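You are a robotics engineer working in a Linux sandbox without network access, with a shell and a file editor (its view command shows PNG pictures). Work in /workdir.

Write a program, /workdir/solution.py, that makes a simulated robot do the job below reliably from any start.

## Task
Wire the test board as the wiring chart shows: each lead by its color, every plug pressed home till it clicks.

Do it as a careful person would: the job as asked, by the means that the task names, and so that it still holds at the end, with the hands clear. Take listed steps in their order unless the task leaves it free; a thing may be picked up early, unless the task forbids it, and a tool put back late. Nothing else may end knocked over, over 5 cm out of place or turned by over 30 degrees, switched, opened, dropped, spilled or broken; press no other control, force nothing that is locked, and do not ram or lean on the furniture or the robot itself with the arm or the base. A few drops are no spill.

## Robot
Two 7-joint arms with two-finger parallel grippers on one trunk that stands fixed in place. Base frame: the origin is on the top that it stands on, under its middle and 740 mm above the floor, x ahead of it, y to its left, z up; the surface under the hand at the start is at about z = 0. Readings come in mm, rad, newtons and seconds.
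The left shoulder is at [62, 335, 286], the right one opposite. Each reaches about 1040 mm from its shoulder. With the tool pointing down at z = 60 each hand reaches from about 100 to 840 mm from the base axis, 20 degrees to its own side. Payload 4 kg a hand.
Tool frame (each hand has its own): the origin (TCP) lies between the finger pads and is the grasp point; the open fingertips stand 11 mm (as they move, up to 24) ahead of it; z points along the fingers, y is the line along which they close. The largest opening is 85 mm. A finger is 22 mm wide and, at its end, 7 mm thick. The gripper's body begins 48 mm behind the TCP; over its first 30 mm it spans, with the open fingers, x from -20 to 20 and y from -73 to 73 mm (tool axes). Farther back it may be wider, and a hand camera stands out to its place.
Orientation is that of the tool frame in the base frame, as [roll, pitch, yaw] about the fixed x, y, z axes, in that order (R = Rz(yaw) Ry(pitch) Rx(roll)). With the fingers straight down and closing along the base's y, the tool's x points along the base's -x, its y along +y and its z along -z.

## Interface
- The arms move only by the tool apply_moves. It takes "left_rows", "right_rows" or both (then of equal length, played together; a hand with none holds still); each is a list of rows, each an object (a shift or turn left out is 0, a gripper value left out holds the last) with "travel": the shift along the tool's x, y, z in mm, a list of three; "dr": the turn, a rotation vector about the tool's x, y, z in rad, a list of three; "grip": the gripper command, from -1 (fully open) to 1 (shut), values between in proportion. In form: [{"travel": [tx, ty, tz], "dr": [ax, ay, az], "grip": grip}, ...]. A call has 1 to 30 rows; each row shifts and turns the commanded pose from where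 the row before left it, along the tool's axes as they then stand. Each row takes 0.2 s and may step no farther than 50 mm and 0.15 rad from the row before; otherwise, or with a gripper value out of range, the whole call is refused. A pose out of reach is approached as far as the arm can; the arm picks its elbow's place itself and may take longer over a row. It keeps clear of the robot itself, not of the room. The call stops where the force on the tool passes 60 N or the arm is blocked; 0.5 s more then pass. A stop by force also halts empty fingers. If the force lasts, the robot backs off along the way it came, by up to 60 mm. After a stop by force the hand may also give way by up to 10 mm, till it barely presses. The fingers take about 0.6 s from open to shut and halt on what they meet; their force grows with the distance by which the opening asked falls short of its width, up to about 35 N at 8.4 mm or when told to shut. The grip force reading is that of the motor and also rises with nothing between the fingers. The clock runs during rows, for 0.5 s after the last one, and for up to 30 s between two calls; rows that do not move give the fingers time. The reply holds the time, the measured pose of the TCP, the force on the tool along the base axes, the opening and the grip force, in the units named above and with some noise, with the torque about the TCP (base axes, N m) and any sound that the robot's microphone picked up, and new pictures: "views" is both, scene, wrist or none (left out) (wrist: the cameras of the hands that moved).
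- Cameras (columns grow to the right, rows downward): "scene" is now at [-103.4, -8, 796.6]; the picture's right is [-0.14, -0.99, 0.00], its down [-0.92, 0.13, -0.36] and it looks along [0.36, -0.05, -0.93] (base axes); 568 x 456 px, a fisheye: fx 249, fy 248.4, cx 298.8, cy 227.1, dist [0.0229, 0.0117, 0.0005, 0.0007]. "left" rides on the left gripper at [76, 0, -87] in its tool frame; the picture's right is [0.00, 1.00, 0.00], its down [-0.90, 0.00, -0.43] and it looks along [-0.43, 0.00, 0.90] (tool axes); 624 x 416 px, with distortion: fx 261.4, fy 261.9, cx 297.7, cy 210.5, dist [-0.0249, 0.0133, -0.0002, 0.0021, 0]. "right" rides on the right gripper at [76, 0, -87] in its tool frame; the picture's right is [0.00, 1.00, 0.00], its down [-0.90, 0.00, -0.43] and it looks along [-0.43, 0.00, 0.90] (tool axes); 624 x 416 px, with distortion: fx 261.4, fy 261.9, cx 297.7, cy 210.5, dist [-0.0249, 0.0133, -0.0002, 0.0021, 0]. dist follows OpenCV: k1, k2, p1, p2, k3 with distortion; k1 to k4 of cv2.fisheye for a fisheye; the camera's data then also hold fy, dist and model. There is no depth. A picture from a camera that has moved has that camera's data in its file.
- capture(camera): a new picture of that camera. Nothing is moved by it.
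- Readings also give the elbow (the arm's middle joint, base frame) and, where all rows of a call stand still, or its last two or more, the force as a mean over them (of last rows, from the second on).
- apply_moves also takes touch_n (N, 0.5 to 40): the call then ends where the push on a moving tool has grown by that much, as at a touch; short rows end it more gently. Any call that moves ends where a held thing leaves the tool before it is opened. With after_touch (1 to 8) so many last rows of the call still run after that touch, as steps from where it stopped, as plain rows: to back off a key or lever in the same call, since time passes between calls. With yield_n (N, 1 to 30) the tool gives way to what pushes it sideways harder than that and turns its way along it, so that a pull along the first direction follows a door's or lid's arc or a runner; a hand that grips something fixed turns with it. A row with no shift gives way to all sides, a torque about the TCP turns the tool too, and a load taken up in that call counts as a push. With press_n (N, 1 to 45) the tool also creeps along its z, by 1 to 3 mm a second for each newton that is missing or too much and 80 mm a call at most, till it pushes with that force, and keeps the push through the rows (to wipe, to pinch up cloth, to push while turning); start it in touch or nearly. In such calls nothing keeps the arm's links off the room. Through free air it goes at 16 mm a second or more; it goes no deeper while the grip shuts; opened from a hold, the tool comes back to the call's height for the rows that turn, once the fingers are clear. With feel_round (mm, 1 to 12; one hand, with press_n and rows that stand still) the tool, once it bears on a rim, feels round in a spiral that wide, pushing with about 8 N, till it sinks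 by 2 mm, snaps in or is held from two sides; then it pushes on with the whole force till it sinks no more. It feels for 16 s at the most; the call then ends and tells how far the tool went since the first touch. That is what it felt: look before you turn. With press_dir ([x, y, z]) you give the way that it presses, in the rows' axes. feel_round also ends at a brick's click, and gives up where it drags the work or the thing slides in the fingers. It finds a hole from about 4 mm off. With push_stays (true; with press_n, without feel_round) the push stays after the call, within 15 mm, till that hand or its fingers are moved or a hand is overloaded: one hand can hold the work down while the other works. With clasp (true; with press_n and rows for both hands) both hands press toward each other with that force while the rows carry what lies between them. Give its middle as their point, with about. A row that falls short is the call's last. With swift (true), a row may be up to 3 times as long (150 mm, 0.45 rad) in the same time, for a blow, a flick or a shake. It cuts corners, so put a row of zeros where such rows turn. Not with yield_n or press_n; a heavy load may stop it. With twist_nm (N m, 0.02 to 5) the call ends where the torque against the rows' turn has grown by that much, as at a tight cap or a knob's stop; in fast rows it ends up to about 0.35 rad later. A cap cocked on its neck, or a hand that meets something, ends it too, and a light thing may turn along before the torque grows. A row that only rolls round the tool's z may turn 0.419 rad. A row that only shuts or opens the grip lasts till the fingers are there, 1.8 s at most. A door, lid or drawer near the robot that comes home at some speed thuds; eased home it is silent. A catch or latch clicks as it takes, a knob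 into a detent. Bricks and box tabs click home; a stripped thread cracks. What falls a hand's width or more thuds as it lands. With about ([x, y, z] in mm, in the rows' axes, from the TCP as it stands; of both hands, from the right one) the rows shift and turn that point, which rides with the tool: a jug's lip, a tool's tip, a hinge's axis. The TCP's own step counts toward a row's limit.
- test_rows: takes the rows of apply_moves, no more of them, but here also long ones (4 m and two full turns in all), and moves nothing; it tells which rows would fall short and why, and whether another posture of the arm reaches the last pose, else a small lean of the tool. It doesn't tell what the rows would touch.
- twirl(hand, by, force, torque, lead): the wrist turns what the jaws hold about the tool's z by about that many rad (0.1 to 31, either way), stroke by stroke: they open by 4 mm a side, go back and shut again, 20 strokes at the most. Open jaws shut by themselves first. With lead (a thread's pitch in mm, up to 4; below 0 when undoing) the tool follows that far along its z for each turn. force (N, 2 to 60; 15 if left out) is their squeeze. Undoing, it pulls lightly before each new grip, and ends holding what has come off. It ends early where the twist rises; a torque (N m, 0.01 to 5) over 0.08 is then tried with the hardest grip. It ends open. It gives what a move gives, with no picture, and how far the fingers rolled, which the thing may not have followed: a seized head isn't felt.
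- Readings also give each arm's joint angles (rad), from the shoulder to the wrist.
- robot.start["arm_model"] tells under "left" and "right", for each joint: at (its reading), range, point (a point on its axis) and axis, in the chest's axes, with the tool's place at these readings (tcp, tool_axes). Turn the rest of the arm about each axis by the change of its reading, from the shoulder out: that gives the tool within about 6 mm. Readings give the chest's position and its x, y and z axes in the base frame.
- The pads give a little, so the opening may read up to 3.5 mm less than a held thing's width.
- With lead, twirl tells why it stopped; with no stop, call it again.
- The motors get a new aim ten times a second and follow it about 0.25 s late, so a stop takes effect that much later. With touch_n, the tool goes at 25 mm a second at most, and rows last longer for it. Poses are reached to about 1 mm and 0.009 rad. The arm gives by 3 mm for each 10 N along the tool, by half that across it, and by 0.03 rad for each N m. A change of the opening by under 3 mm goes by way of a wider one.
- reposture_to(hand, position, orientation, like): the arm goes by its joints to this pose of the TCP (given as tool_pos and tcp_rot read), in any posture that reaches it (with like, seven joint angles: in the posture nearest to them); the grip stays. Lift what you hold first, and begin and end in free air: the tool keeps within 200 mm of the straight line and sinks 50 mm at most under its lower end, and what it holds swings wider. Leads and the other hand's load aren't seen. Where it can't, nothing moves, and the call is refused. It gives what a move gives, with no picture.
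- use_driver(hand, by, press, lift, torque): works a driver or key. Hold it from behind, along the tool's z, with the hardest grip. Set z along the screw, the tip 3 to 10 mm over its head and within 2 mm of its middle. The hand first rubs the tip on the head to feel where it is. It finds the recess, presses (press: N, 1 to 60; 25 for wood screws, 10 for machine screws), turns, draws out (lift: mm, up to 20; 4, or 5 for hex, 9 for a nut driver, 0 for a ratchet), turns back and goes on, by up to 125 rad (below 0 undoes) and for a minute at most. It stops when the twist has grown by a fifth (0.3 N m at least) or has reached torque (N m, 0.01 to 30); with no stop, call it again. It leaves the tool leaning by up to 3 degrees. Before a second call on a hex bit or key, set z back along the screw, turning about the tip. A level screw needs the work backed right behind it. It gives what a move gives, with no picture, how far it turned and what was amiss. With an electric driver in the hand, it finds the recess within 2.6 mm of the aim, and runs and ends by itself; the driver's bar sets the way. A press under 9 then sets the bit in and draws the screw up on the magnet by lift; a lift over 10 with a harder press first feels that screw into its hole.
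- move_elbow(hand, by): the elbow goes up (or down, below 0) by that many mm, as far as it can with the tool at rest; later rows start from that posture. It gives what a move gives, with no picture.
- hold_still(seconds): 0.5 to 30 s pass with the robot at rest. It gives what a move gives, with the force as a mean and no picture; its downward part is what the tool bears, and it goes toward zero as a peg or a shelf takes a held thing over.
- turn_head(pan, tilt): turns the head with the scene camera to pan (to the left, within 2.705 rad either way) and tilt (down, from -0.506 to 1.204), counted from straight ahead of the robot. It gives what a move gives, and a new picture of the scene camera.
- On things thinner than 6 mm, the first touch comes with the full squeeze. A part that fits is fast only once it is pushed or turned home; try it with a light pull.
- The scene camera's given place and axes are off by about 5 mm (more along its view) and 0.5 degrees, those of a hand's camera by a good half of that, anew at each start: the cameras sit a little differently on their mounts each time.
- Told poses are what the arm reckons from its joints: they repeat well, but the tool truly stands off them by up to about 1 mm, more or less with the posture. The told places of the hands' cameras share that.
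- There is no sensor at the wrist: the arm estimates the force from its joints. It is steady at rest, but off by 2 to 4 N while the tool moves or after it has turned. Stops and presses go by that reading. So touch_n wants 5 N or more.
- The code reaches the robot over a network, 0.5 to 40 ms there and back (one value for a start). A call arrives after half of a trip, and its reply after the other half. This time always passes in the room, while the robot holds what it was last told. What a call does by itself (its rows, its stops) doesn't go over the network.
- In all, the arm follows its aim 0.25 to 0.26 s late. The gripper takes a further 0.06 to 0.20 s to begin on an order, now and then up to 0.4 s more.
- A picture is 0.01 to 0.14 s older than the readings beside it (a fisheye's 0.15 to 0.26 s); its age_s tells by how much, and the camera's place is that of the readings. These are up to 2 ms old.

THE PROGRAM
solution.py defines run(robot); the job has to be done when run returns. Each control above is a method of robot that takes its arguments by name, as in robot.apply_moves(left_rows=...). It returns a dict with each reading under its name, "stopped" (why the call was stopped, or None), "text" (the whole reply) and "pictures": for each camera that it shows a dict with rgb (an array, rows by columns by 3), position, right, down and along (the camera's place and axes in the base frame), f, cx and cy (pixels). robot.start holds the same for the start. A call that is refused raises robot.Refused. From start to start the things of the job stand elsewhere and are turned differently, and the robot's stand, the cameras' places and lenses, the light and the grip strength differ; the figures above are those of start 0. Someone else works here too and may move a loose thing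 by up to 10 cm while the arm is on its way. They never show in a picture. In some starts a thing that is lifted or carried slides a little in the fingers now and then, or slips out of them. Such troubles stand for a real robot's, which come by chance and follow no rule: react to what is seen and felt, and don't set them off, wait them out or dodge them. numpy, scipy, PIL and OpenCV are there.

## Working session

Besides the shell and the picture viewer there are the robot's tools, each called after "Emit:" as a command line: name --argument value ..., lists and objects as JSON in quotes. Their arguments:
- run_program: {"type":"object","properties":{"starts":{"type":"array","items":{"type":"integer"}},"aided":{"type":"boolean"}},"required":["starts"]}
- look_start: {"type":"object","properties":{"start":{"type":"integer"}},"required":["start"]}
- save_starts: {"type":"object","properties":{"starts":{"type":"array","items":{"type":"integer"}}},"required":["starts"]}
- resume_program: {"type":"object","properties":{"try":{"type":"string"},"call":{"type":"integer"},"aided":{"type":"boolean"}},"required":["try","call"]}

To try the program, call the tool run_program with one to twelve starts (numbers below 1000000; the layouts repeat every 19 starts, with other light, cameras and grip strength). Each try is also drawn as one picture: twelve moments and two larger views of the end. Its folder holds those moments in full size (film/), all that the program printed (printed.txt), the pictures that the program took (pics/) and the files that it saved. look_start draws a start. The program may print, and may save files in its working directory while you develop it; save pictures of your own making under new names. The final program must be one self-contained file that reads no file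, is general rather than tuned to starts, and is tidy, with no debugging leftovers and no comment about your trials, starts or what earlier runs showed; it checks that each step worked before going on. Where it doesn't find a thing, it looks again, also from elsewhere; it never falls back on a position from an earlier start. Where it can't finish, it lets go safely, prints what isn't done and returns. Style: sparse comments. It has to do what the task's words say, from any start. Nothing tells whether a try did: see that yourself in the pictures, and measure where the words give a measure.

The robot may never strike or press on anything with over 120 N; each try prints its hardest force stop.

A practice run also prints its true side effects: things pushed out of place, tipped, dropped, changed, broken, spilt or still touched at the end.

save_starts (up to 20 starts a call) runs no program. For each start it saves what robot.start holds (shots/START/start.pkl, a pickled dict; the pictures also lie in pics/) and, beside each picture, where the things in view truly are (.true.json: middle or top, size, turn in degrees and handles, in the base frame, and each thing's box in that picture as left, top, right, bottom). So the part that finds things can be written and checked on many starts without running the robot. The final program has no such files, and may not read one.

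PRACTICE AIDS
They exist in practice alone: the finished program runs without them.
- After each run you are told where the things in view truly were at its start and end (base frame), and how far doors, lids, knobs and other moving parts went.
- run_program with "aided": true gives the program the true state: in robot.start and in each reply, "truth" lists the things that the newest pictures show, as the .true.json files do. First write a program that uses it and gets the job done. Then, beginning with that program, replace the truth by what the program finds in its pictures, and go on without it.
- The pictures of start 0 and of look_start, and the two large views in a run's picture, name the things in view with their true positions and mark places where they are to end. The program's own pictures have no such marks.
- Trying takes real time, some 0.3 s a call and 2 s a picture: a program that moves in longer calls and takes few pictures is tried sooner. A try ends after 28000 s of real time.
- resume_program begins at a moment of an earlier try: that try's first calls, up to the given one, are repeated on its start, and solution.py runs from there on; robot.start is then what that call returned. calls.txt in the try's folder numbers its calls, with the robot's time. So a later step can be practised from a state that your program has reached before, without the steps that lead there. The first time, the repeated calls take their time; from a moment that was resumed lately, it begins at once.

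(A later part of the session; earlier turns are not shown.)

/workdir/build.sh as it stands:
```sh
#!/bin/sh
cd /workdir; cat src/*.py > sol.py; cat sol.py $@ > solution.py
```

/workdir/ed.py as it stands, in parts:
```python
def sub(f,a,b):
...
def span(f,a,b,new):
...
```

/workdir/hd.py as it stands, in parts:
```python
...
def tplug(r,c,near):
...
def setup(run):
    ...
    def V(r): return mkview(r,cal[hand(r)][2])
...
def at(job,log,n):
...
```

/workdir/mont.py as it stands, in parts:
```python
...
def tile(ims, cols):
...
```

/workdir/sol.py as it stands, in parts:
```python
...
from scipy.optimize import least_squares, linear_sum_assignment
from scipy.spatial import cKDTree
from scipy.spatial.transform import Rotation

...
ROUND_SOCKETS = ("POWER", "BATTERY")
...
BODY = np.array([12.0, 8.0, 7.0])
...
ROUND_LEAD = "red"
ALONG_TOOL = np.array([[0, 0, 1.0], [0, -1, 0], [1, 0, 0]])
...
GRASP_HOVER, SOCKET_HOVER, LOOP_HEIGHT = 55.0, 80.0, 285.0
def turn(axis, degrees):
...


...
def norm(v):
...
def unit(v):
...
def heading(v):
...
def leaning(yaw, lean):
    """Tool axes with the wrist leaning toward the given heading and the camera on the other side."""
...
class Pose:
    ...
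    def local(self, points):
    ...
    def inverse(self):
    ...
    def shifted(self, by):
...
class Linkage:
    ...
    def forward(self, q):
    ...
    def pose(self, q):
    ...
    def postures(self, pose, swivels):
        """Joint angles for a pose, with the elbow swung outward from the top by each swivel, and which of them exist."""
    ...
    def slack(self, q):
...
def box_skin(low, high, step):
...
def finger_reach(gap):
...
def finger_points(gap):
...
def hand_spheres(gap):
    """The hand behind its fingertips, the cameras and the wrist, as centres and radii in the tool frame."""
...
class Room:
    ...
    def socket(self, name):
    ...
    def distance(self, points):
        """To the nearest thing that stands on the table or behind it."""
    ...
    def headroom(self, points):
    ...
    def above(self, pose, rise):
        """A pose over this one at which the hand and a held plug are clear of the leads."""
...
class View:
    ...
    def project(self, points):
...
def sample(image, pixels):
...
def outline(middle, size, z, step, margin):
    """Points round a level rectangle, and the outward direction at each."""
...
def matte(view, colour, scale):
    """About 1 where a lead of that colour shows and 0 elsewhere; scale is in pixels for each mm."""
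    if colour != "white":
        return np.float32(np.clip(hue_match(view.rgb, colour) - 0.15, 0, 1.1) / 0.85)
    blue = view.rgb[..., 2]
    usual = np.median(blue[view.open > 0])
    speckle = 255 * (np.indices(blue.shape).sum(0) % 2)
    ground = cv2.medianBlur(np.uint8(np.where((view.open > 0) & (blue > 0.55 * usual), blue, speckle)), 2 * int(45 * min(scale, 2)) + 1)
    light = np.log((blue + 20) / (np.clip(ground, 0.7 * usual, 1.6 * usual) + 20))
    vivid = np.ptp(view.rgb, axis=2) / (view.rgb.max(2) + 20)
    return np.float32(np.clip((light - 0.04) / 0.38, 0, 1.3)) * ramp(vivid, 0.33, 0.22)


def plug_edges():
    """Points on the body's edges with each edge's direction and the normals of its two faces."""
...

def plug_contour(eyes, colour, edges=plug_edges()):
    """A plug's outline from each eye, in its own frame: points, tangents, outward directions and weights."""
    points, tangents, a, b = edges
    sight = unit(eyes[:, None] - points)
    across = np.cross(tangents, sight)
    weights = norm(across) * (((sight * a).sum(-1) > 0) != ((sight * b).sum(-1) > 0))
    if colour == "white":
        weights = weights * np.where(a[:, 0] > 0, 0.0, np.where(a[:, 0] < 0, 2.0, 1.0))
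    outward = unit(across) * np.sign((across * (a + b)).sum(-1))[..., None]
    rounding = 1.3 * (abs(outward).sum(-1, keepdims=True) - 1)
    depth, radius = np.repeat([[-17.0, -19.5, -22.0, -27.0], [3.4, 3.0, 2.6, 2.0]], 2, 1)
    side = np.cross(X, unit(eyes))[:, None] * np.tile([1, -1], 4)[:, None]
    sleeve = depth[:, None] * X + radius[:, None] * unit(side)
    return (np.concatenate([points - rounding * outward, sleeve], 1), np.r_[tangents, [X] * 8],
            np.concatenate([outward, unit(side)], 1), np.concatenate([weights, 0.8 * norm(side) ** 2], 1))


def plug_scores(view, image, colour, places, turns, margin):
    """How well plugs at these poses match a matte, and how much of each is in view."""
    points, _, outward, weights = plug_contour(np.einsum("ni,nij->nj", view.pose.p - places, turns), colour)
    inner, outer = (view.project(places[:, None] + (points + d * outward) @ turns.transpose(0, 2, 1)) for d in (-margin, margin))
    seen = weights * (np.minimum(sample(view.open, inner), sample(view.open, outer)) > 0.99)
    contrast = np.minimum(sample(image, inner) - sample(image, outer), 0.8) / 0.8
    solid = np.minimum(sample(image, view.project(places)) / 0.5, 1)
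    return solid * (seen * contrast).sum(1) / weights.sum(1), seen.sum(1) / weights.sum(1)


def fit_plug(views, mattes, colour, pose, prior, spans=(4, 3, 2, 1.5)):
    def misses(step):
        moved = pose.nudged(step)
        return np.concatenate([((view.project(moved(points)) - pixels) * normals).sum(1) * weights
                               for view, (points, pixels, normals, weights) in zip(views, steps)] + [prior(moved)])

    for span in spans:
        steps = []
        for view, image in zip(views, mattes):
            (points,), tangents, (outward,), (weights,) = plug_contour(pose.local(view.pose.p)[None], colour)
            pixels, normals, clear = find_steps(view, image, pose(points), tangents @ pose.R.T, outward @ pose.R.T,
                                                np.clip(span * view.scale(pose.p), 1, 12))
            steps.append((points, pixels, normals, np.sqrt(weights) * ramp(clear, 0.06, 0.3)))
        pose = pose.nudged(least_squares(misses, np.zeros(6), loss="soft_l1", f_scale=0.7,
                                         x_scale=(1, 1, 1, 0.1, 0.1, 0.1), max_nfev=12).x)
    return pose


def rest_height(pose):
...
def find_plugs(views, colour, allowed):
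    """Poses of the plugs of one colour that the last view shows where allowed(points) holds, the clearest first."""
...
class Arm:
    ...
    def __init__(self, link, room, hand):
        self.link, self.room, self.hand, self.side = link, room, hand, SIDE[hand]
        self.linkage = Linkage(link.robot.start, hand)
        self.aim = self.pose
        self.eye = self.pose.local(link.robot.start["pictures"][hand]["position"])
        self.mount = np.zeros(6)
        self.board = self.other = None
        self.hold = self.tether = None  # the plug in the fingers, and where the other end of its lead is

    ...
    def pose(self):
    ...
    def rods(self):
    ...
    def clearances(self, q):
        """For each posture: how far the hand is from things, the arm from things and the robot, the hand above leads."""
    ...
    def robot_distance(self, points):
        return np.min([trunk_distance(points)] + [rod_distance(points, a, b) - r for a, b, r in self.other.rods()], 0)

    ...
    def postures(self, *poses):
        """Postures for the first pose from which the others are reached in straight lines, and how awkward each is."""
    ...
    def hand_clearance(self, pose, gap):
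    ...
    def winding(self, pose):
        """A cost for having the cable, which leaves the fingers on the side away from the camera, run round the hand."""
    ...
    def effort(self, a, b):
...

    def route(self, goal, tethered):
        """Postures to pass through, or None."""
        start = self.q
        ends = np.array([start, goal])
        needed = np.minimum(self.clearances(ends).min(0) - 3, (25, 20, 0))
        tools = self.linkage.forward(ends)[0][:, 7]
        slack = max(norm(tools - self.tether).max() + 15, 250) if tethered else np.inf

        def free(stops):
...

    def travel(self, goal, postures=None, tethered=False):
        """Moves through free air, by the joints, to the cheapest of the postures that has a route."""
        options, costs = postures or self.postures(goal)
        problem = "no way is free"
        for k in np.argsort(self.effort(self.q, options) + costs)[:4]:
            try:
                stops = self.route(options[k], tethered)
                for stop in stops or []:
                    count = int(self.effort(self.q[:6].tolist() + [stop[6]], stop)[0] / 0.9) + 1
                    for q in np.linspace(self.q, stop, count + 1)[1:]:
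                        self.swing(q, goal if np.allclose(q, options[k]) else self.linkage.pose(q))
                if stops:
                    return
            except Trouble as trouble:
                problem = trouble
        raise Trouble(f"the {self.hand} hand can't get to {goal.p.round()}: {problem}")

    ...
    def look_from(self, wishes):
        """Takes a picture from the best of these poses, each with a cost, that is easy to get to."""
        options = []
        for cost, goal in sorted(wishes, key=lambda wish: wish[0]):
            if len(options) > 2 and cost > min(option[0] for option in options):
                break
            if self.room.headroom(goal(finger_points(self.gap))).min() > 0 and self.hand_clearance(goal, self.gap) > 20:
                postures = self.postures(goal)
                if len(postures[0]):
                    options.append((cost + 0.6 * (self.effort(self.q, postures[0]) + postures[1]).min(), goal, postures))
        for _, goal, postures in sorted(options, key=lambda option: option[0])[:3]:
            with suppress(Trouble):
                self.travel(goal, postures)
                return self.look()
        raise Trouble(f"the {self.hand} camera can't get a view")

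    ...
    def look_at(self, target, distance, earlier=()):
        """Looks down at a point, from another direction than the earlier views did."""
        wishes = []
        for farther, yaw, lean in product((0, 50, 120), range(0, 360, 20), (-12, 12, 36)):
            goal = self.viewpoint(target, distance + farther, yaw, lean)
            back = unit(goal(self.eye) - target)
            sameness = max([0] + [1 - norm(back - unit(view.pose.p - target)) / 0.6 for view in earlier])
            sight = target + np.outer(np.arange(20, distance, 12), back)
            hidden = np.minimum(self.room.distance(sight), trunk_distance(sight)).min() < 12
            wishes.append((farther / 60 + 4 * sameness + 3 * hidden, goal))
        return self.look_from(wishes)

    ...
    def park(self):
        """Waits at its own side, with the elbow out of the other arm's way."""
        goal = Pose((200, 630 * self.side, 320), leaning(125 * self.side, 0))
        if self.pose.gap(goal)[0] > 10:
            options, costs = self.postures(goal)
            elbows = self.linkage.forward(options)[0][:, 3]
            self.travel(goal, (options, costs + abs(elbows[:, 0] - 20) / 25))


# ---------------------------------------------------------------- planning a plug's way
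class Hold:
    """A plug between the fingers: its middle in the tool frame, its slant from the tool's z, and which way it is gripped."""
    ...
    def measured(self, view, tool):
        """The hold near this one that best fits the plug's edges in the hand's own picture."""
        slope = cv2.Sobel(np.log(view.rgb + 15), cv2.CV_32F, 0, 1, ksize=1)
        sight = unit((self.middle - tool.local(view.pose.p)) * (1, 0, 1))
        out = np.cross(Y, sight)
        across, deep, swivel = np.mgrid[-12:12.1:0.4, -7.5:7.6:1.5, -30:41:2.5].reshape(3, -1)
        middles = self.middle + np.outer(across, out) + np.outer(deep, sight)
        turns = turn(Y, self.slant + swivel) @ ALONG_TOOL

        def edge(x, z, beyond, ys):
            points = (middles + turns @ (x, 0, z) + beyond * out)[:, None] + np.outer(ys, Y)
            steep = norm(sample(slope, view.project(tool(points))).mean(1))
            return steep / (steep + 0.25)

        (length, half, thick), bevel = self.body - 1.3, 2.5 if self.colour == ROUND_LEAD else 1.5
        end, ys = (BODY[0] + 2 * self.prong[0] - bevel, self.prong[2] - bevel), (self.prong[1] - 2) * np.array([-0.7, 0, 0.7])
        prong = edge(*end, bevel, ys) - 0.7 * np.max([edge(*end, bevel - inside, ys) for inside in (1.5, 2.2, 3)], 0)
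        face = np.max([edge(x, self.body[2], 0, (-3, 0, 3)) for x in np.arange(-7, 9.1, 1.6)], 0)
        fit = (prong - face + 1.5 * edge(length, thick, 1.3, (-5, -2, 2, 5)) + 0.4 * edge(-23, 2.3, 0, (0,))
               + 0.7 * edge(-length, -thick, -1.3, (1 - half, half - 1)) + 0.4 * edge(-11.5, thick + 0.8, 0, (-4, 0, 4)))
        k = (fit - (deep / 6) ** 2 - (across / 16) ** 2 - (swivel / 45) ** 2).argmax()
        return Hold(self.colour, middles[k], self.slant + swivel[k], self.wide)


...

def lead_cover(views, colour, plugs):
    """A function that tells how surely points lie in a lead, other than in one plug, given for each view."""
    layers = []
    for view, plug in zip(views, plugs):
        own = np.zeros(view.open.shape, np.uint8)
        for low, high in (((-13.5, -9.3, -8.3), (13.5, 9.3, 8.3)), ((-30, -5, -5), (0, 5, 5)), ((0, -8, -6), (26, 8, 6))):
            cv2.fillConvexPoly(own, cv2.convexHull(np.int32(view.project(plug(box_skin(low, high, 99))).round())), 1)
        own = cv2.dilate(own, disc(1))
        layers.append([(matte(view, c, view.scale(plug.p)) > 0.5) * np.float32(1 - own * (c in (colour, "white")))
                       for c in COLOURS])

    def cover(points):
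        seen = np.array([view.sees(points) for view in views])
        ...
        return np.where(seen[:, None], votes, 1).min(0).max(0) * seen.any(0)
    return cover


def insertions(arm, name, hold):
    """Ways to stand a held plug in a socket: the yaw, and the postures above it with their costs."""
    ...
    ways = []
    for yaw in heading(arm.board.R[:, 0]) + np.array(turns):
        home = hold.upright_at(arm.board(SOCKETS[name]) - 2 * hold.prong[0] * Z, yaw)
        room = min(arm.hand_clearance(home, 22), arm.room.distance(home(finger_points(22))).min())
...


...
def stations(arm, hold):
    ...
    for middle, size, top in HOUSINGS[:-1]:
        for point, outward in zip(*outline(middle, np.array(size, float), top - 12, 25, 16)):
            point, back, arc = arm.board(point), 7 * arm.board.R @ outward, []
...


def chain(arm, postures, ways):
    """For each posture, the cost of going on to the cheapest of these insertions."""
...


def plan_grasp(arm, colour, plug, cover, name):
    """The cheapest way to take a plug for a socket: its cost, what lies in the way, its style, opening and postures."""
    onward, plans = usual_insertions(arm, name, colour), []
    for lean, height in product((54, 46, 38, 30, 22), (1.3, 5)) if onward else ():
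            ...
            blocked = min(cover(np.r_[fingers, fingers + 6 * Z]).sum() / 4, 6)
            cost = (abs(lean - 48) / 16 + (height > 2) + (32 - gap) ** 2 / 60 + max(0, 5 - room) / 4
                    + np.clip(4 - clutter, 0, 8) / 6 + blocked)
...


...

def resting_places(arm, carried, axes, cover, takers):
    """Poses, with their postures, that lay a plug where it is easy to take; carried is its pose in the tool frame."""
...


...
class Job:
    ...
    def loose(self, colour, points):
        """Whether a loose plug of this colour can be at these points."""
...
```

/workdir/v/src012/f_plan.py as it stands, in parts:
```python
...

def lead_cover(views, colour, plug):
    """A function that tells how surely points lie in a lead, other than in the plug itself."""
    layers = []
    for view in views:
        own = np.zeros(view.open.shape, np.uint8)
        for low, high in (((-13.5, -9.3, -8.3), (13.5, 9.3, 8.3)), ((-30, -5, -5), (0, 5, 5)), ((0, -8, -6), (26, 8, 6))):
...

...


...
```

View /workdir/v/a.png

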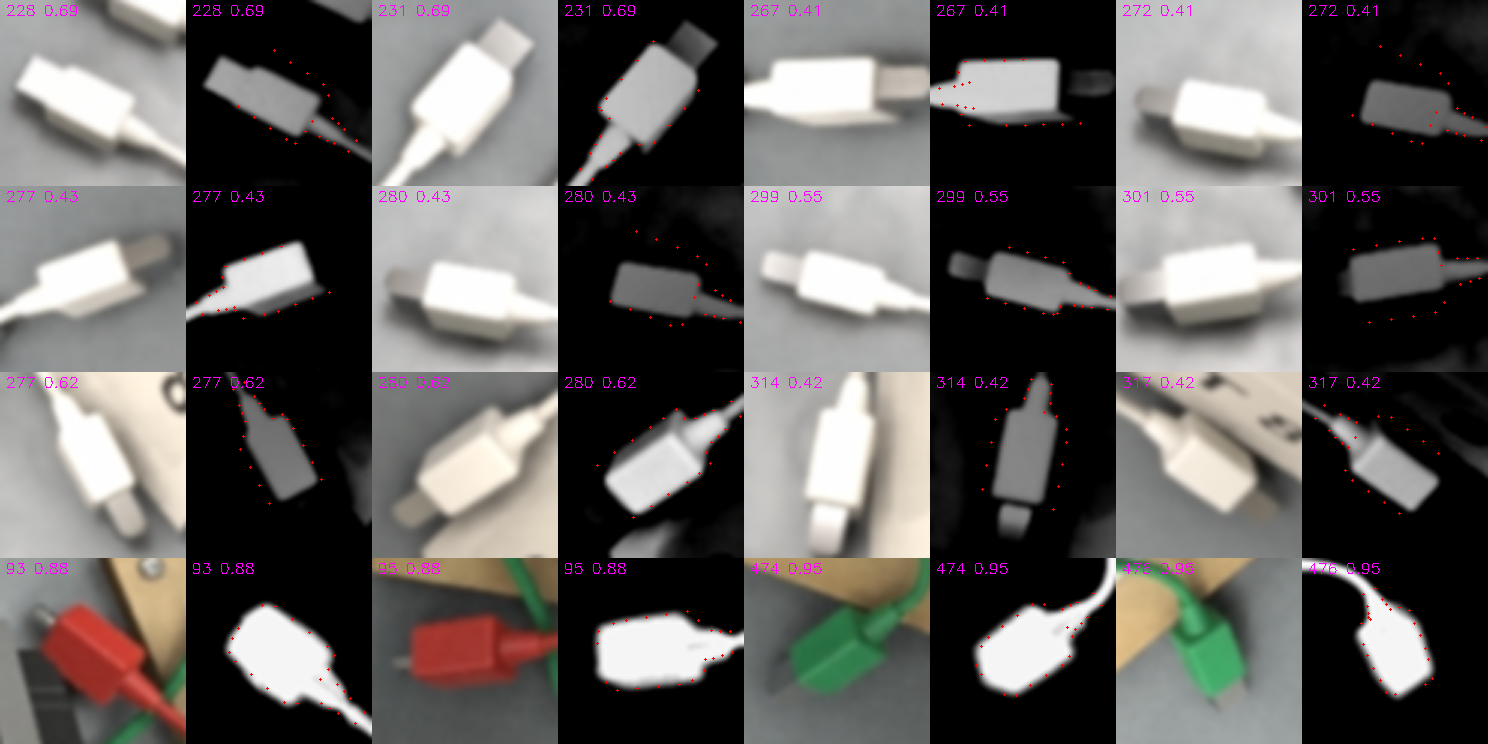

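```bash
cd /workdir && cat ed.py && cat > t_i.py <<'E'
from hd import *
import glob,time
cols=sys.argv[1].split(','); res=[]
for f in sorted(sum((glob.glob(f'runs/{p}*/log.pkl') for p in sys.argv[2:]),[])):
    run=f.split('/')[1]; job,log,V=setup(run)
    for i,r in enumerate(log):
        if r['tag']=='inspect' and r['colour'] in cols and log[i-1]['tag']=='inspect' and not log[i-1]['plugs']:
            c=r['colour']; at(job,log,r['n']); views=[V(log[i-1]),V(r)]
            P=find_plugs(views,c,lambda p:job.loose(c,p)); out=[]
            for s,p in P:
                t=tplug(r,c,p.p); t2=tplug(log[i-1],c,p.p)
                t=min([x for x in (t,t2) if x],key=lambda t:norm(p.p-t['centre']),default=None)
                e=p.p-t['centre'] if t else np.full(3,99.); e=e@turn(Z,heading(p.R[:,0]))
                out.append(f'{s:.2f} {e}' if norm(e)<12 else f'FALSE {s:.2f} {p.p.round()}')
                if norm(e)<12: res.append([s*10,*e])
            if out: print(run[1:3],run[9:],r['n'],c,*out)
print(np.mean(res,0),np.std(res,0))
E
python3 t_i.py white 013 > v/before.txt; tail -1 v/before.txt
cat > e1.py <<'E'
from ed import *
sub('plug','''    light = np.log((blue + 20) / (np.clip(ground, 0.7 * usual, 1.6 * usual) + 20))
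''','''    ground = np.clip(ground, 0.7 * usual, 1.6 * usual) + 20
    light = (np.log((blue + 20) / ground) - 0.04) / np.clip(np.log(260 / ground), 0.15, 0.38)
''')
sub('plug','np.clip((light - 0.04) / 0.38, 0, 1.3)','np.clip(light, 0, 1.3)')
span('plug','def plug_contour','    rounding =','''def plug_contour(eye, places, turns, colour, edges=plug_edges()):
    """The outline of plugs in their own frame: points, tangents, outward directions and weights.
    Of a white plug only the upper face stands out from the table."""
    points, tangents, a, b = edges
    eyes = np.einsum("ni,nij->nj", eye - places, turns)
    sight = unit(eyes[:, None] - points)
    across = np.cross(tangents, sight)
    if colour == "white":
        top = np.where(abs(turns[:, 2, 1:2]) > abs(turns[:, 2, 2:]), Y, Z) * turns[:, 2]
        shows_a, shows_b, weights = top @ a.T > 0, top @ b.T > 0, 1 - a[:, 0]
    else:
        shows_a, shows_b, weights = (sight * a).sum(-1) > 0, (sight * b).sum(-1) > 0, 1
    weights = weights * norm(across) * (shows_a != shows_b)
    outward = unit(across) * np.sign((across * np.where(shows_a[..., None], b, a)).sum(-1))[..., None]
''')
sub('plug','plug_contour(np.einsum("ni,nij->nj", view.pose.p - places, turns), colour)','plug_contour(view.pose.p, places, turns, colour)')
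sub('plug','plug_contour(pose.local(view.pose.p)[None], colour)','plug_contour(view.pose.p, pose.p[None], pose.R[None], colour)')
E
python3 e1.py; ./build.sh dbg.py; sed -n '/^def plug_contour/,/^def plug_scores/p' sol.py; python3 t_i.py white 013 > v/after.txt; paste -d'\n' v/before.txt v/after.txt | sed 's/  */ /g'
```

```text
def sub(f,a,b):
    f=f if '/' in f or f.endswith('.py') else __import__('glob').glob(f'/workdir/src/*_{f}.py')[0]
    s=open(f).read(); assert s.count(a)==1,(f,s.count(a),a); open(f,'w').write(s.replace(a,b))
def span(f,a,b,new):
    f=f if '/' in f or f.endswith('.py') else __import__('glob').glob(f'/workdir/src/*_{f}.py')[0]
    s=open(f).read(); i=s.index(a); j=s.index(b,i) if b else len(s); open(f,'w').write(s[:i]+new+s[j:])
[ 6.5 -0.2 -0.6  0.6] [1.3 2.1 1.5 2.4]
def plug_contour(eye, places, turns, colour, edges=plug_edges()):
    """The outline of plugs in their own frame: points, tangents, outward directions and weights.
    Of a white plug only the upper face stands out from the table."""
    points, tangents, a, b = edges
    eyes = np.einsum("ni,nij->nj", eye - places, turns)
    sight = unit(eyes[:, None] - points)
    across = np.cross(tangents, sight)
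    if colour == "white":
        top = np.where(abs(turns[:, 2, 1:2]) > abs(turns[:, 2, 2:]), Y, Z) * turns[:, 2]
        shows_a, shows_b, weights = top @ a.T > 0, top @ b.T > 0, 1 - a[:, 0]
    else:
        shows_a, shows_b, weights = (sight * a).sum(-1) > 0, (sight * b).sum(-1) > 0, 1
    weights = weights * norm(across) * (shows_a != shows_b)
    outward = unit(across) * np.sign((across * np.where(shows_a[..., None], b, a)).sum(-1))[..., None]
    rounding = 1.3 * (abs(outward).sum(-1, keepdims=True) - 1)
    depth, radius = np.repeat([[-17.0, -19.5, -22.0, -27.0], [3.4, 3.0, 2.6, 2.0]], 2, 1)
    side = np.cross(X, unit(eyes))[:, None] * np.tile([1, -1], 4)[:, None]
    sleeve = depth[:, None] * X + radius[:, None] * unit(side)
    return (np.concatenate([points - rounding * outward, sleeve], 1), np.r_[tangents, [X] * 8],
            np.concatenate([outward, unit(side)], 1), np.concatenate([weights, 0.8 * norm(side) ** 2], 1))


def plug_scores(view, image, colour, places, turns, margin):
13 10 231 white 0.69 [-0.8 -2.8 5.8] 0.62 [ 1.5 -1.1 -0.2]
13 10 231 white 0.93 [-1.6 -1.2 -0.9] 0.91 [-1.2 -1. -0.8]
13 10 267 white 0.68 [-6.1 -0.2 -3.5]
13 10 267 white 0.80 [-5.2 -2.7 -1.8] FALSE 0.36 [ 331. -192. 9.]
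13 10 272 white 0.49 [ 3.3 -3.9 6. ]
13 10 272 white 0.84 [-2.3 -2.4 -0.6] FALSE 0.26 [473. -44. 31.]
13 10 277 white 0.68 [-4.1 0.4 -3.3]
13 10 277 white 0.74 [-4.2 -1.3 -2.6]
13 10 280 white 0.52 [ 1.4 -4.4 5.8]
13 10 280 white 0.90 [-1.6 -0.6 -0.3] FALSE 0.38 [ 444. -107. 77.]
13 10 301 white 0.55 [-0.2 -1.8 -0.4] FALSE 0.36 [380. -97. 37.]
13 10 301 white 0.91 [-0.9 0.1 -0.5] FALSE 0.39 [ 377. -108. 32.] FALSE 0.30 [ 324. -150. 10.]
13 14 216 white 0.83 [-1.8 1.6 -0. ] 0.76 [-1.2 -0.2 2.4] FALSE 0.26 [ 211. -474. 8.]
13 14 216 white 0.99 [-1.9 1. -0.5] 0.98 [-1.4 2.1 -0.4] FALSE 0.37 [ 233. -445. 10.]
13 14 280 white 0.62 [ 1.5 -0.8 1.1]
13 14 280 white 0.90 [ 0.7 -1.5 -0.3]
13 14 297 white 0.67 [ 1.9 -0.4 1.9]
13 14 297 white 0.88 [ 0.8 -1.4 -0.5]
13 14 314 white 0.46 [ 0.8 -2.1 0.3]
13 14 314 white 0.77 [ 0.5 -1.3 -0.6]
13 14 322 white 0.55 [ 0.3 -1. -0.6]
13 14 322 white 0.87 [ 0.5 0.4 -0.2]
13 14 339 white 0.57 [1.4 0.4 0.5]
13 14 339 white 0.86 [ 0.6 0.5 -0.3]
13 14 526 white 0.60 [ 0.9 -0.1 -1.3]
13 14 526 white 0.76 [ 0.8 -2. -0.3]
13 14 543 white 0.56 [ 0.7 0.8 -0.2]
13 14 543 white 0.85 [0.9 1.1 0.1]
13 14 560 white 0.48 [-2.5 -2.2 -2. ]
13 14 560 white 0.76 [-0. -0.1 0.9] FALSE 0.32 [ 506. -279. 9.]
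13 14 569 white 0.62 [ 1.8 -0.3 0.8]
13 14 569 white 0.90 [ 0.8 -1. -0.5]
13 14 621 white 0.52 [-0.1 0. 0.5]
13 14 621 white 0.85 [-0.8 -2.6 0.9]
13 3 256 white 0.77 [ 0.6 -1.3 -0.6] 0.75 [ 0.5 -1.1 -0.5] FALSE 0.30 [ 153. -356. 10.]
13 3 256 white 0.98 [-2.6 -1.2 -1.9] 0.97 [-2.7 -1.2 -1.4] 0.38 [11.7 -0.1 -0.1]
13 3 294 white FALSE 0.52 [ 388. -238. 7.]
13 3 294 white 0.26 [ 2.4 -2.1 1.7]
13 3 320 white 0.75 [-3.7 1.1 -0.6] FALSE 0.33 [414. -44. 68.]
13 3 320 white 0.96 [-3.8 -0.3 -0.6] FALSE 0.35 [416. -43. 56.]
13 9 261 white 0.98 [-1.3 1.5 0.1] 0.84 [-1.4 0.5 0.4] FALSE 0.43 [ 141. -457. 11.]
13 9 261 white 1.00 [-1.5 1.9 -0.2] 0.96 [-1.5 1.6 -0.3]
13 9 299 white 0.77 [1.7 1.7 1.9] FALSE 0.49 [ 271. -412. 29.]
13 9 299 white 0.94 [-0. 1.9 0.3]
[ 6.5 -0.2 -0.6 0.6] [1.3 2.1 1.5 2.4]
[ 8.5 -0.5 -0.5 -0.4] [1.7 3. 1.4 0.9]
```

```bash
cd /workdir && cat > e2.py <<'E'
from ed import *
sub('plug','np.where(abs(turns[:, 2, 1:2]) > abs(turns[:, 2, 2:]), Y, Z) * turns[:, 2]','np.eye(3)[abs(turns[:, 2]).argmax(1)] * turns[:, 2]')
sub('head','from scipy.spatial import cKDTree\n','from scipy.sparse.csgraph import dijkstra\nfrom scipy.spatial import cKDTree\n')

# ---- arm
sub('arm','        self.mount = np.zeros(6)\n','        self.mount = np.zeros(6)\n        self.rest = self.rods()  # where this arm waits while the other one moves\n')
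sub('arm','for a, b, r in self.other.rods()], 0)','for a, b, r in self.other.rest], 0)')
span('arm','    def route(','    def travel(','''    def detours(self, ends):
        """Postures by way of which the arm might get from one posture to another."""
        a, b, middle = (self.linkage.pose(q) for q in (*ends, ends.mean(0)))
        stops = [self.postures(Pose((*p[:2], max(a.p[2], b.p[2]) + rise), R))[0][::3]
                 for rise in (40, 100, 200) for p, R in ((a.p, a.R), (b.p, b.R), ((a.p + b.p) / 2, middle.R))]
        scatter = np.random.default_rng(0).normal(size=(300, 7)) * np.tile((0.15, 0.3, 0.6), 100)[:, None]
        return np.concatenate(stops + [np.linspace(*ends, 300) + scatter])

    def route(self, goal, tethered):
        """Postures to pass through, or None."""
        ends = np.array([self.q, goal])
        needed = np.minimum(self.clearances(ends).min(0) - 3, (25, 20, 0))

        def allowed(q):
            good = (self.linkage.slack(q) > 0.02) & (self.clearances(q) >= needed).all(1)
            if tethered:
                stretch = norm(self.linkage.forward(np.r_[ends, q])[0][:, 7] - self.tether)
                good &= stretch[2:] < max(stretch[:2].max() + 15, 250)
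            return good

        def free(a, b):
            path = np.linspace(a, b, int(self.effort(a, b)[0] / 0.07) + 7)[1:-1]
            return allowed(path[4::5]).all() and allowed(path).all()

        if free(*ends):
            return [goal]
        stops = self.detours(ends)
        stops = np.r_[ends, stops[allowed(stops)]]
        costs = 0.4 + self.effort(stops, stops) ** 1.3
        for _ in range(300):
            onward, way = dijkstra(costs, indices=1, return_predecessors=True)[1], [0]
            if onward[0] < 0:
                break
            while way[-1] != 1:
                way.append(onward[way[-1]])
            blocked = [(a, b) for a, b in zip(way, way[1:]) if not free(stops[a], stops[b])]
            if not blocked:
                return list(stops[way[1:]])
            for a, b in blocked:
                alike = np.outer(*np.exp(-self.effort(stops[[a, b]], stops) ** 2 / 0.3))
                costs += 0.3 * (alike + alike.T)
                costs[a, b] = costs[b, a] = np.inf
        return None

''')
sub('arm','''            if self.room.headroom(goal(finger_points(self.gap))).min() > 0 and self.hand_clearance(goal, self.gap) > 20:
''','''            ahead = goal([(0, 0, 0), (0, 0, -300)])[:, 0].min() > 20
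            if ahead and self.room.headroom(goal(finger_points(self.gap))).min() > 0 and self.hand_clearance(goal, self.gap) > 20:
''')
sub('arm','''/ 0.6 for view in earlier])''','''/ 0.7 for view in earlier]) ** 2''')
sub('arm','''            self.travel(goal, (options, costs + abs(elbows[:, 0] - 20) / 25))
''','''            self.travel(goal, (options, costs + abs(elbows[:, 0] - 20) / 25))
        self.rest = self.rods()
''')

# ---- plan
span('plan','        sight = unit((self.middle','def lead_cover','''        out = np.cross(Y, unit((self.middle - tool.local(view.pose.p)) * (1, 0, 1)))
        dx, dz, swivel = np.mgrid[-12:12.1:0.4, -7.5:7.6:1.5, -45:61:2.5].reshape(3, -1)
        middles, slants = self.middle + np.outer(dx, X) + np.outer(dz, Z), self.slant + swivel
        turns = turn(Y, slants) @ ALONG_TOOL

        def edge(x, z, beyond, ys):
            points = (middles + turns @ (x, 0, z) + beyond * out)[:, None] + np.outer(ys, Y)
            steep = norm(sample(slope, view.project(tool(points))))
            return 0.1 + (steep / (steep + 0.25)).mean(1)

        length, half, thick = self.body - 1.3
        sides = (0.7 - half, half - 0.7)
        prong = edge(17, 0, 0.9, (0,)) if self.colour == ROUND_LEAD else edge(22, self.prong[2] - 2, 1.8, (-1.5, 0, 1.5))
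        front, collar = edge(length, thick, 0.2, (-5, -2, 2, 5)), edge(-23, 2.3, -0.4, (0,))
        back = np.where(slants < 50, edge(-length, -thick, -1.8, sides), edge(-length, thick, -2, sides))
        sleeve = np.max([edge(x, 5.9 + 0.15 * x, -1.1, (0,)) for x in (-14, -16, -18, -20)], 0)
        fit = np.log(prong ** 0.3 * front * collar ** 0.8 * back ** 1.5) - 2 * sleeve
        k = (fit - (dx / 8) ** 2 - (dz / 4) ** 2 - 2 * np.hypot(1, swivel / 15)).argmax()
        return Hold(self.colour, middles[k], slants[k], self.wide)


def grasp(plug, colour, lean, height, roll=0):
    """The tool's pose on a plug, leaning over its cable with the fingertips that high above its underside, and the hold."""
    pitch = np.clip(np.degrees(np.arcsin(plug.R[2, 0])), -50, 0 if plug.p[2] < 13 else 30)
    frame = Pose(plug.p, turn(Z, heading(plug.R[:, 0])) @ turn(Y, -pitch) @ turn(X, roll))
    if frame.p[2] < rest_height(frame) + 5:
        frame.p[2] = rest_height(frame)
    R = leaning(180, lean)
    tool = Pose(np.array([-15 + 0.28 * lean, 0, height - BODY[2]]) - R @ (-11, 0, finger_reach(16)), R)
    return frame @ tool, Hold(colour, tool.inverse().p, 90 - lean)


''')
span('plan','def lead_cover','        own = np.zeros','''def lead_cover(views, colour, plug):
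    """A function that tells how surely points lie in a lead, other than in this plug."""
    views, layers = list(views), []
    for view in views:
''')
span('plan','def insertions','        home = hold.upright_at','''def insertions(arm, name, hold, yaws=None):
    """Ways to stand a held plug in a socket: the yaw, and the postures above it with their costs."""
    turns = range(0, 360, 30) if name in ROUND_SOCKETS else (0, 180) if hold.wide else (90, 270)
    ways = []
    for yaw in yaws or heading(arm.board.R[:, 0]) + np.array(turns):
''')
span('plan','        for point, outward in zip(*outline(middle','def chain','''        for point, outward in zip(*outline(middle, np.array(size, float), top, 25, 16)):
            point, back, arc = arm.board(point), 7 * arm.board.R @ outward, []
            for stage in stages:
                R = leaning(heading(way * back), way * max(32 - abs(stage.slant), -24))
                arc.append(Pose(point - R @ (stage.tip + way * stage.prong[2] * stage.pose.R[:, 2]), R))
            fingers = arc[0](finger_points(16)) - point
            depth = np.min(fingers[fingers @ unit(back) < 1, 2] - 3, initial=12)
            arc = [pose.shifted(-depth * Z) for pose in arc]
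            body = np.r_[arc[0](hold.pose(box_skin(-BODY, BODY, 8))), arc[0](finger_points(16)), arc[-1](finger_points(16))]
            ends = [pose.shifted(by) for pose in (arc[0], arc[-1]) for by in (0, back)]
            if depth > 4 and arm.room.distance(body + back).min() > 2.5 and min(arm.hand_clearance(end, 16) for end in ends) > 8:
                crowding = sum(max(0, 1 - norm(arm.room.socket(name) - point) / 110) for name in arm.room.seated)
                yield arc, back, 2 * crowding + arm.winding(arc[0])


''')
sub('plan','''def plan_grasp(arm, colour, plug, cover, name):
    """The cheapest way to take a plug for a socket: its cost, what lies in the way, its style, opening and postures."""
''','''def brushing(tool, cable):
    """How far the hand pushes a cable down on its way to this pose."""
    centres, radii = hand_spheres(32)
    apart = cable[:, None] - tool(centres)
    under = (radii + 7) ** 2 - norm(apart[..., :2]) ** 2
    return np.max((apart[..., 2] + np.sqrt(abs(under)))[under > 0], initial=0)


def plan_grasp(arm, colour, plug, cable, cover, name, best_lean):
    """The cheapest way to take a plug for a socket: its cost, style, opening and postures."""
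''')
span('plan','            cost = (abs(lean - 48)','def resting_places','''            cost = (abs(lean - best_lean) / 16 + (height > 2) + (32 - gap) ** 2 / 60 + max(0, 5 - room) / 4
                    + np.clip(4 - clutter, 0, 8) / 6 + blocked + brushing(tool, cable) / 20)
            ahead = costs + chain(arm, options, onward)
            plans.append((cost + (0.2 * arm.effort(arm.q, options) + ahead).min(), (lean, height), gap, (options, 3 * ahead)))
    return min(plans, key=lambda plan: plan[0], default=None)


def plan_tow(arm, plug, cable, cover, tried):
    """The cheapest way to pinch a plug in a tight place, or its cable: the cost, pose, opening and postures."""
    spots = [(plug.p, plug.R[:, 0], 25, 0)]
    spots += [(cable[k], cable[k - 1] - cable[k + 1], 18, 1.5 + k / 6) for k in range(1, len(cable) - 1, 2)]
    plans = []
    for (spot, along, gap, cost), flip, lean in product(spots, (0, 180), (0, 20, -20, 40)):
        R = leaning(heading(-along) + flip, lean)
        tool = Pose(np.maximum(spot, (-np.inf, -np.inf, 2)) - R @ (-8 * np.sign(lean), 0, finger_reach(gap)), R)
        fingers = tool(finger_points(gap))
        room = min(arm.hand_clearance(tool.shifted(-6 * Z), gap), arm.room.distance(fingers + 4 * Z).min())
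        options, costs = arm.postures(arm.room.above(tool, GRASP_HOVER), tool) if room > 1 else ((), ())
        if len(options):
            cost += (abs(lean - 5) / 30 + max(0, 5 - room) / 3 + min(cover(np.r_[fingers, fingers - 3 * Z]).sum() / 4, 5)
                     + sum(3 * (norm(tool.p - place) < 8) for place in tried))
            plans.append((cost + (0.2 * arm.effort(arm.q, options) + costs).min(), tool, gap, (options, costs)))
    return min(plans, key=lambda plan: plan[0], default=None)


''')
E
python3 e2.py; ./build.sh dbg.py; cat t_plan.py; cat t_r.py
```

```text
from data import *
from t_map import mkroom
import time,sys
np.set_printoptions(precision=0)
ims=[]
class Rb: pass
for s in (5,6,9,10):
    st,log,room,vs=mkroom(s); rb=Rb(); rb.start=st; job=Job(rb); job.room.__dict__.update(room.__dict__); room=job.room
    job.link.readings.update(log[0])
    for a in job.arms:
        a.board=room.board
        def tv(goal,po,a=a): a.link.readings[a.hand+'_joint angles']=po[0][po[1].argmin()]
        a.travel=tv; a.park()
    print(s,room.board.p,job.left.rods()[0][1],job.left.q*57)
    W=dict(red=('POWER','BATTERY'),blue=('INTAKE MOTOR','PORT 5'),white=('BUMP SWITCH','PORT 8'),yellow=('LEFT MOTOR','PORT 2'),green=('RIGHT MOTOR','PORT 3'))
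    out=[];t=time.process_time()
    for c in W:
        Ps=[P for k,P in truthplugs(st,log) if k==c]
        for P,name in zip(Ps,W[c]):
            arm=job.left if P.p[1]>room.board.p[1]/2 else job.right
            for a in job.arms: a.tether=Ps[-1].p+1 if name==W[c][0] else room.socket(W[c][0])
            views=[mkview(r,cal[s,hand(r)][2]) for r in log if r['tag']==c]; M=[matte(v,c,1.3) for v in views]
            P=fit_plug(views,M,c,P,lambda Q:np.r_[lying(Q)*5,Q.p[2]-7]); cover=lead_cover(views,c,[P]*len(views))
            p=plan_grasp(arm,c,P,cover,name)
            if p is None and (p:=plan_grasp(arm.other,c,P,cover,name)): arm=arm.other; out.append('OTHER')
            if p is None:
                o=plan_grasp(arm.other,c,P,cover,name); t1=time.process_time()
                tw,arm=min([(plan_tow(a,P,trace_lead(views,M,P,25)[0],cover,[]),a) for a in job.arms],key=lambda p:p[0][0]+norm(p[1].linkage.shoulder-P.p)/300 if p[0] else 99)
                im=np.ascontiguousarray(views[0].rgb.astype(np.uint8)); cv2.putText(im,f'{s} {c} {tw is not None}',(5,20),0,.7,(255,0,255),2)
                for q in views[0].project(trace_lead(views,M,P,25)[0]): cv2.circle(im,tuple(q.astype(int).tolist()),1,(255,0,255),-1)
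                ims.append(im); save('v/a.png',tile(ims,3))
                if tw is None: print('   NOTOW',c,P.p,room.distance(P.p[None]),room.plan_distance(room.tall,265,P.p[None]),o and o[0]); continue
                arm.link.readings[arm.hand+'_tool_pos']=tw[1].p; arm.link.readings[arm.hand+'_tcp_rot']=Rotation.from_matrix(tw[1].R).as_euler('xyz')
                rp=next(resting_places(arm,tw[1].inverse()@P,tw[1].R,cover,[a for a in job.arms if usual_insertions(a,name,c)]),None); Q=rp and rp[0]@tw[1].inverse()@P
                print('   tow',arm.hand,c,way_out(room,P)*10,room.board.local(P.p),round(heading(-P.R[:,0])),'other',o and round(o[0],1),round(tw[0],1),tw[2],P.local(tw[1].p),'->',Q and (room.board.local(Q.p),round(heading(-Q.R[:,0]))),round(time.process_time()-t1))
                out.append(c[0]+':NONE'); room.seated[name]=c; continue
            hold=grasp(P,c,*p[2])[1]
            n=sum(len(arm.postures(room.above(q[0],75),q[0],q[-1])[0])>0 for q,_,_ in stations(arm,hold))
            out.append(f'{c[0]}:{p[0]:.1f}/b{p[1]:.0f}/{p[2][0]}/{p[2][1]:.0f}/{p[3]}/s{n}')
            room.seated[name]=c
    print(s,*out,round(time.process_time()-t))
    if s in (6,10):
      for slant,wide in ((7,1),(7,0),(20,1),(20,0)):
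        out=[]
        for c in W:
            for name in W[c]:
                del room.seated[name]; n=''
                for arm in job.arms:
                    try: n+=str(len(insertions(arm,name,Hold(c,np.array([-7.4,0,20.6]),slant,wide))))+','
                    except Trouble: n+='0,'
                room.seated[name]=c; out.append(name[:6]+' '+n)
        print('      ',room.board.p,slant,wide,*out)
from hd import *
for run in sys.argv[1:]:
    job,log,V=setup(run)
    for r in log:
        if r['tag']!='seated': continue
        v=V(r); B=getattr(job,hand(r)).board; out=[]
        for c,ns in job.wiring.items():
            M=matte(v,c,v.scale(B.p))
            for n in ns:
                if v.sees(B(SOCKETS[n])+12*Z):
                    s,p=standing_plug([v],[M],c,B,n); out.append(f"{c[0].upper() if n in r['seated'] else c[0]}{s:.2f}/{p:.0f}")
        print(r['n'],*out)
```

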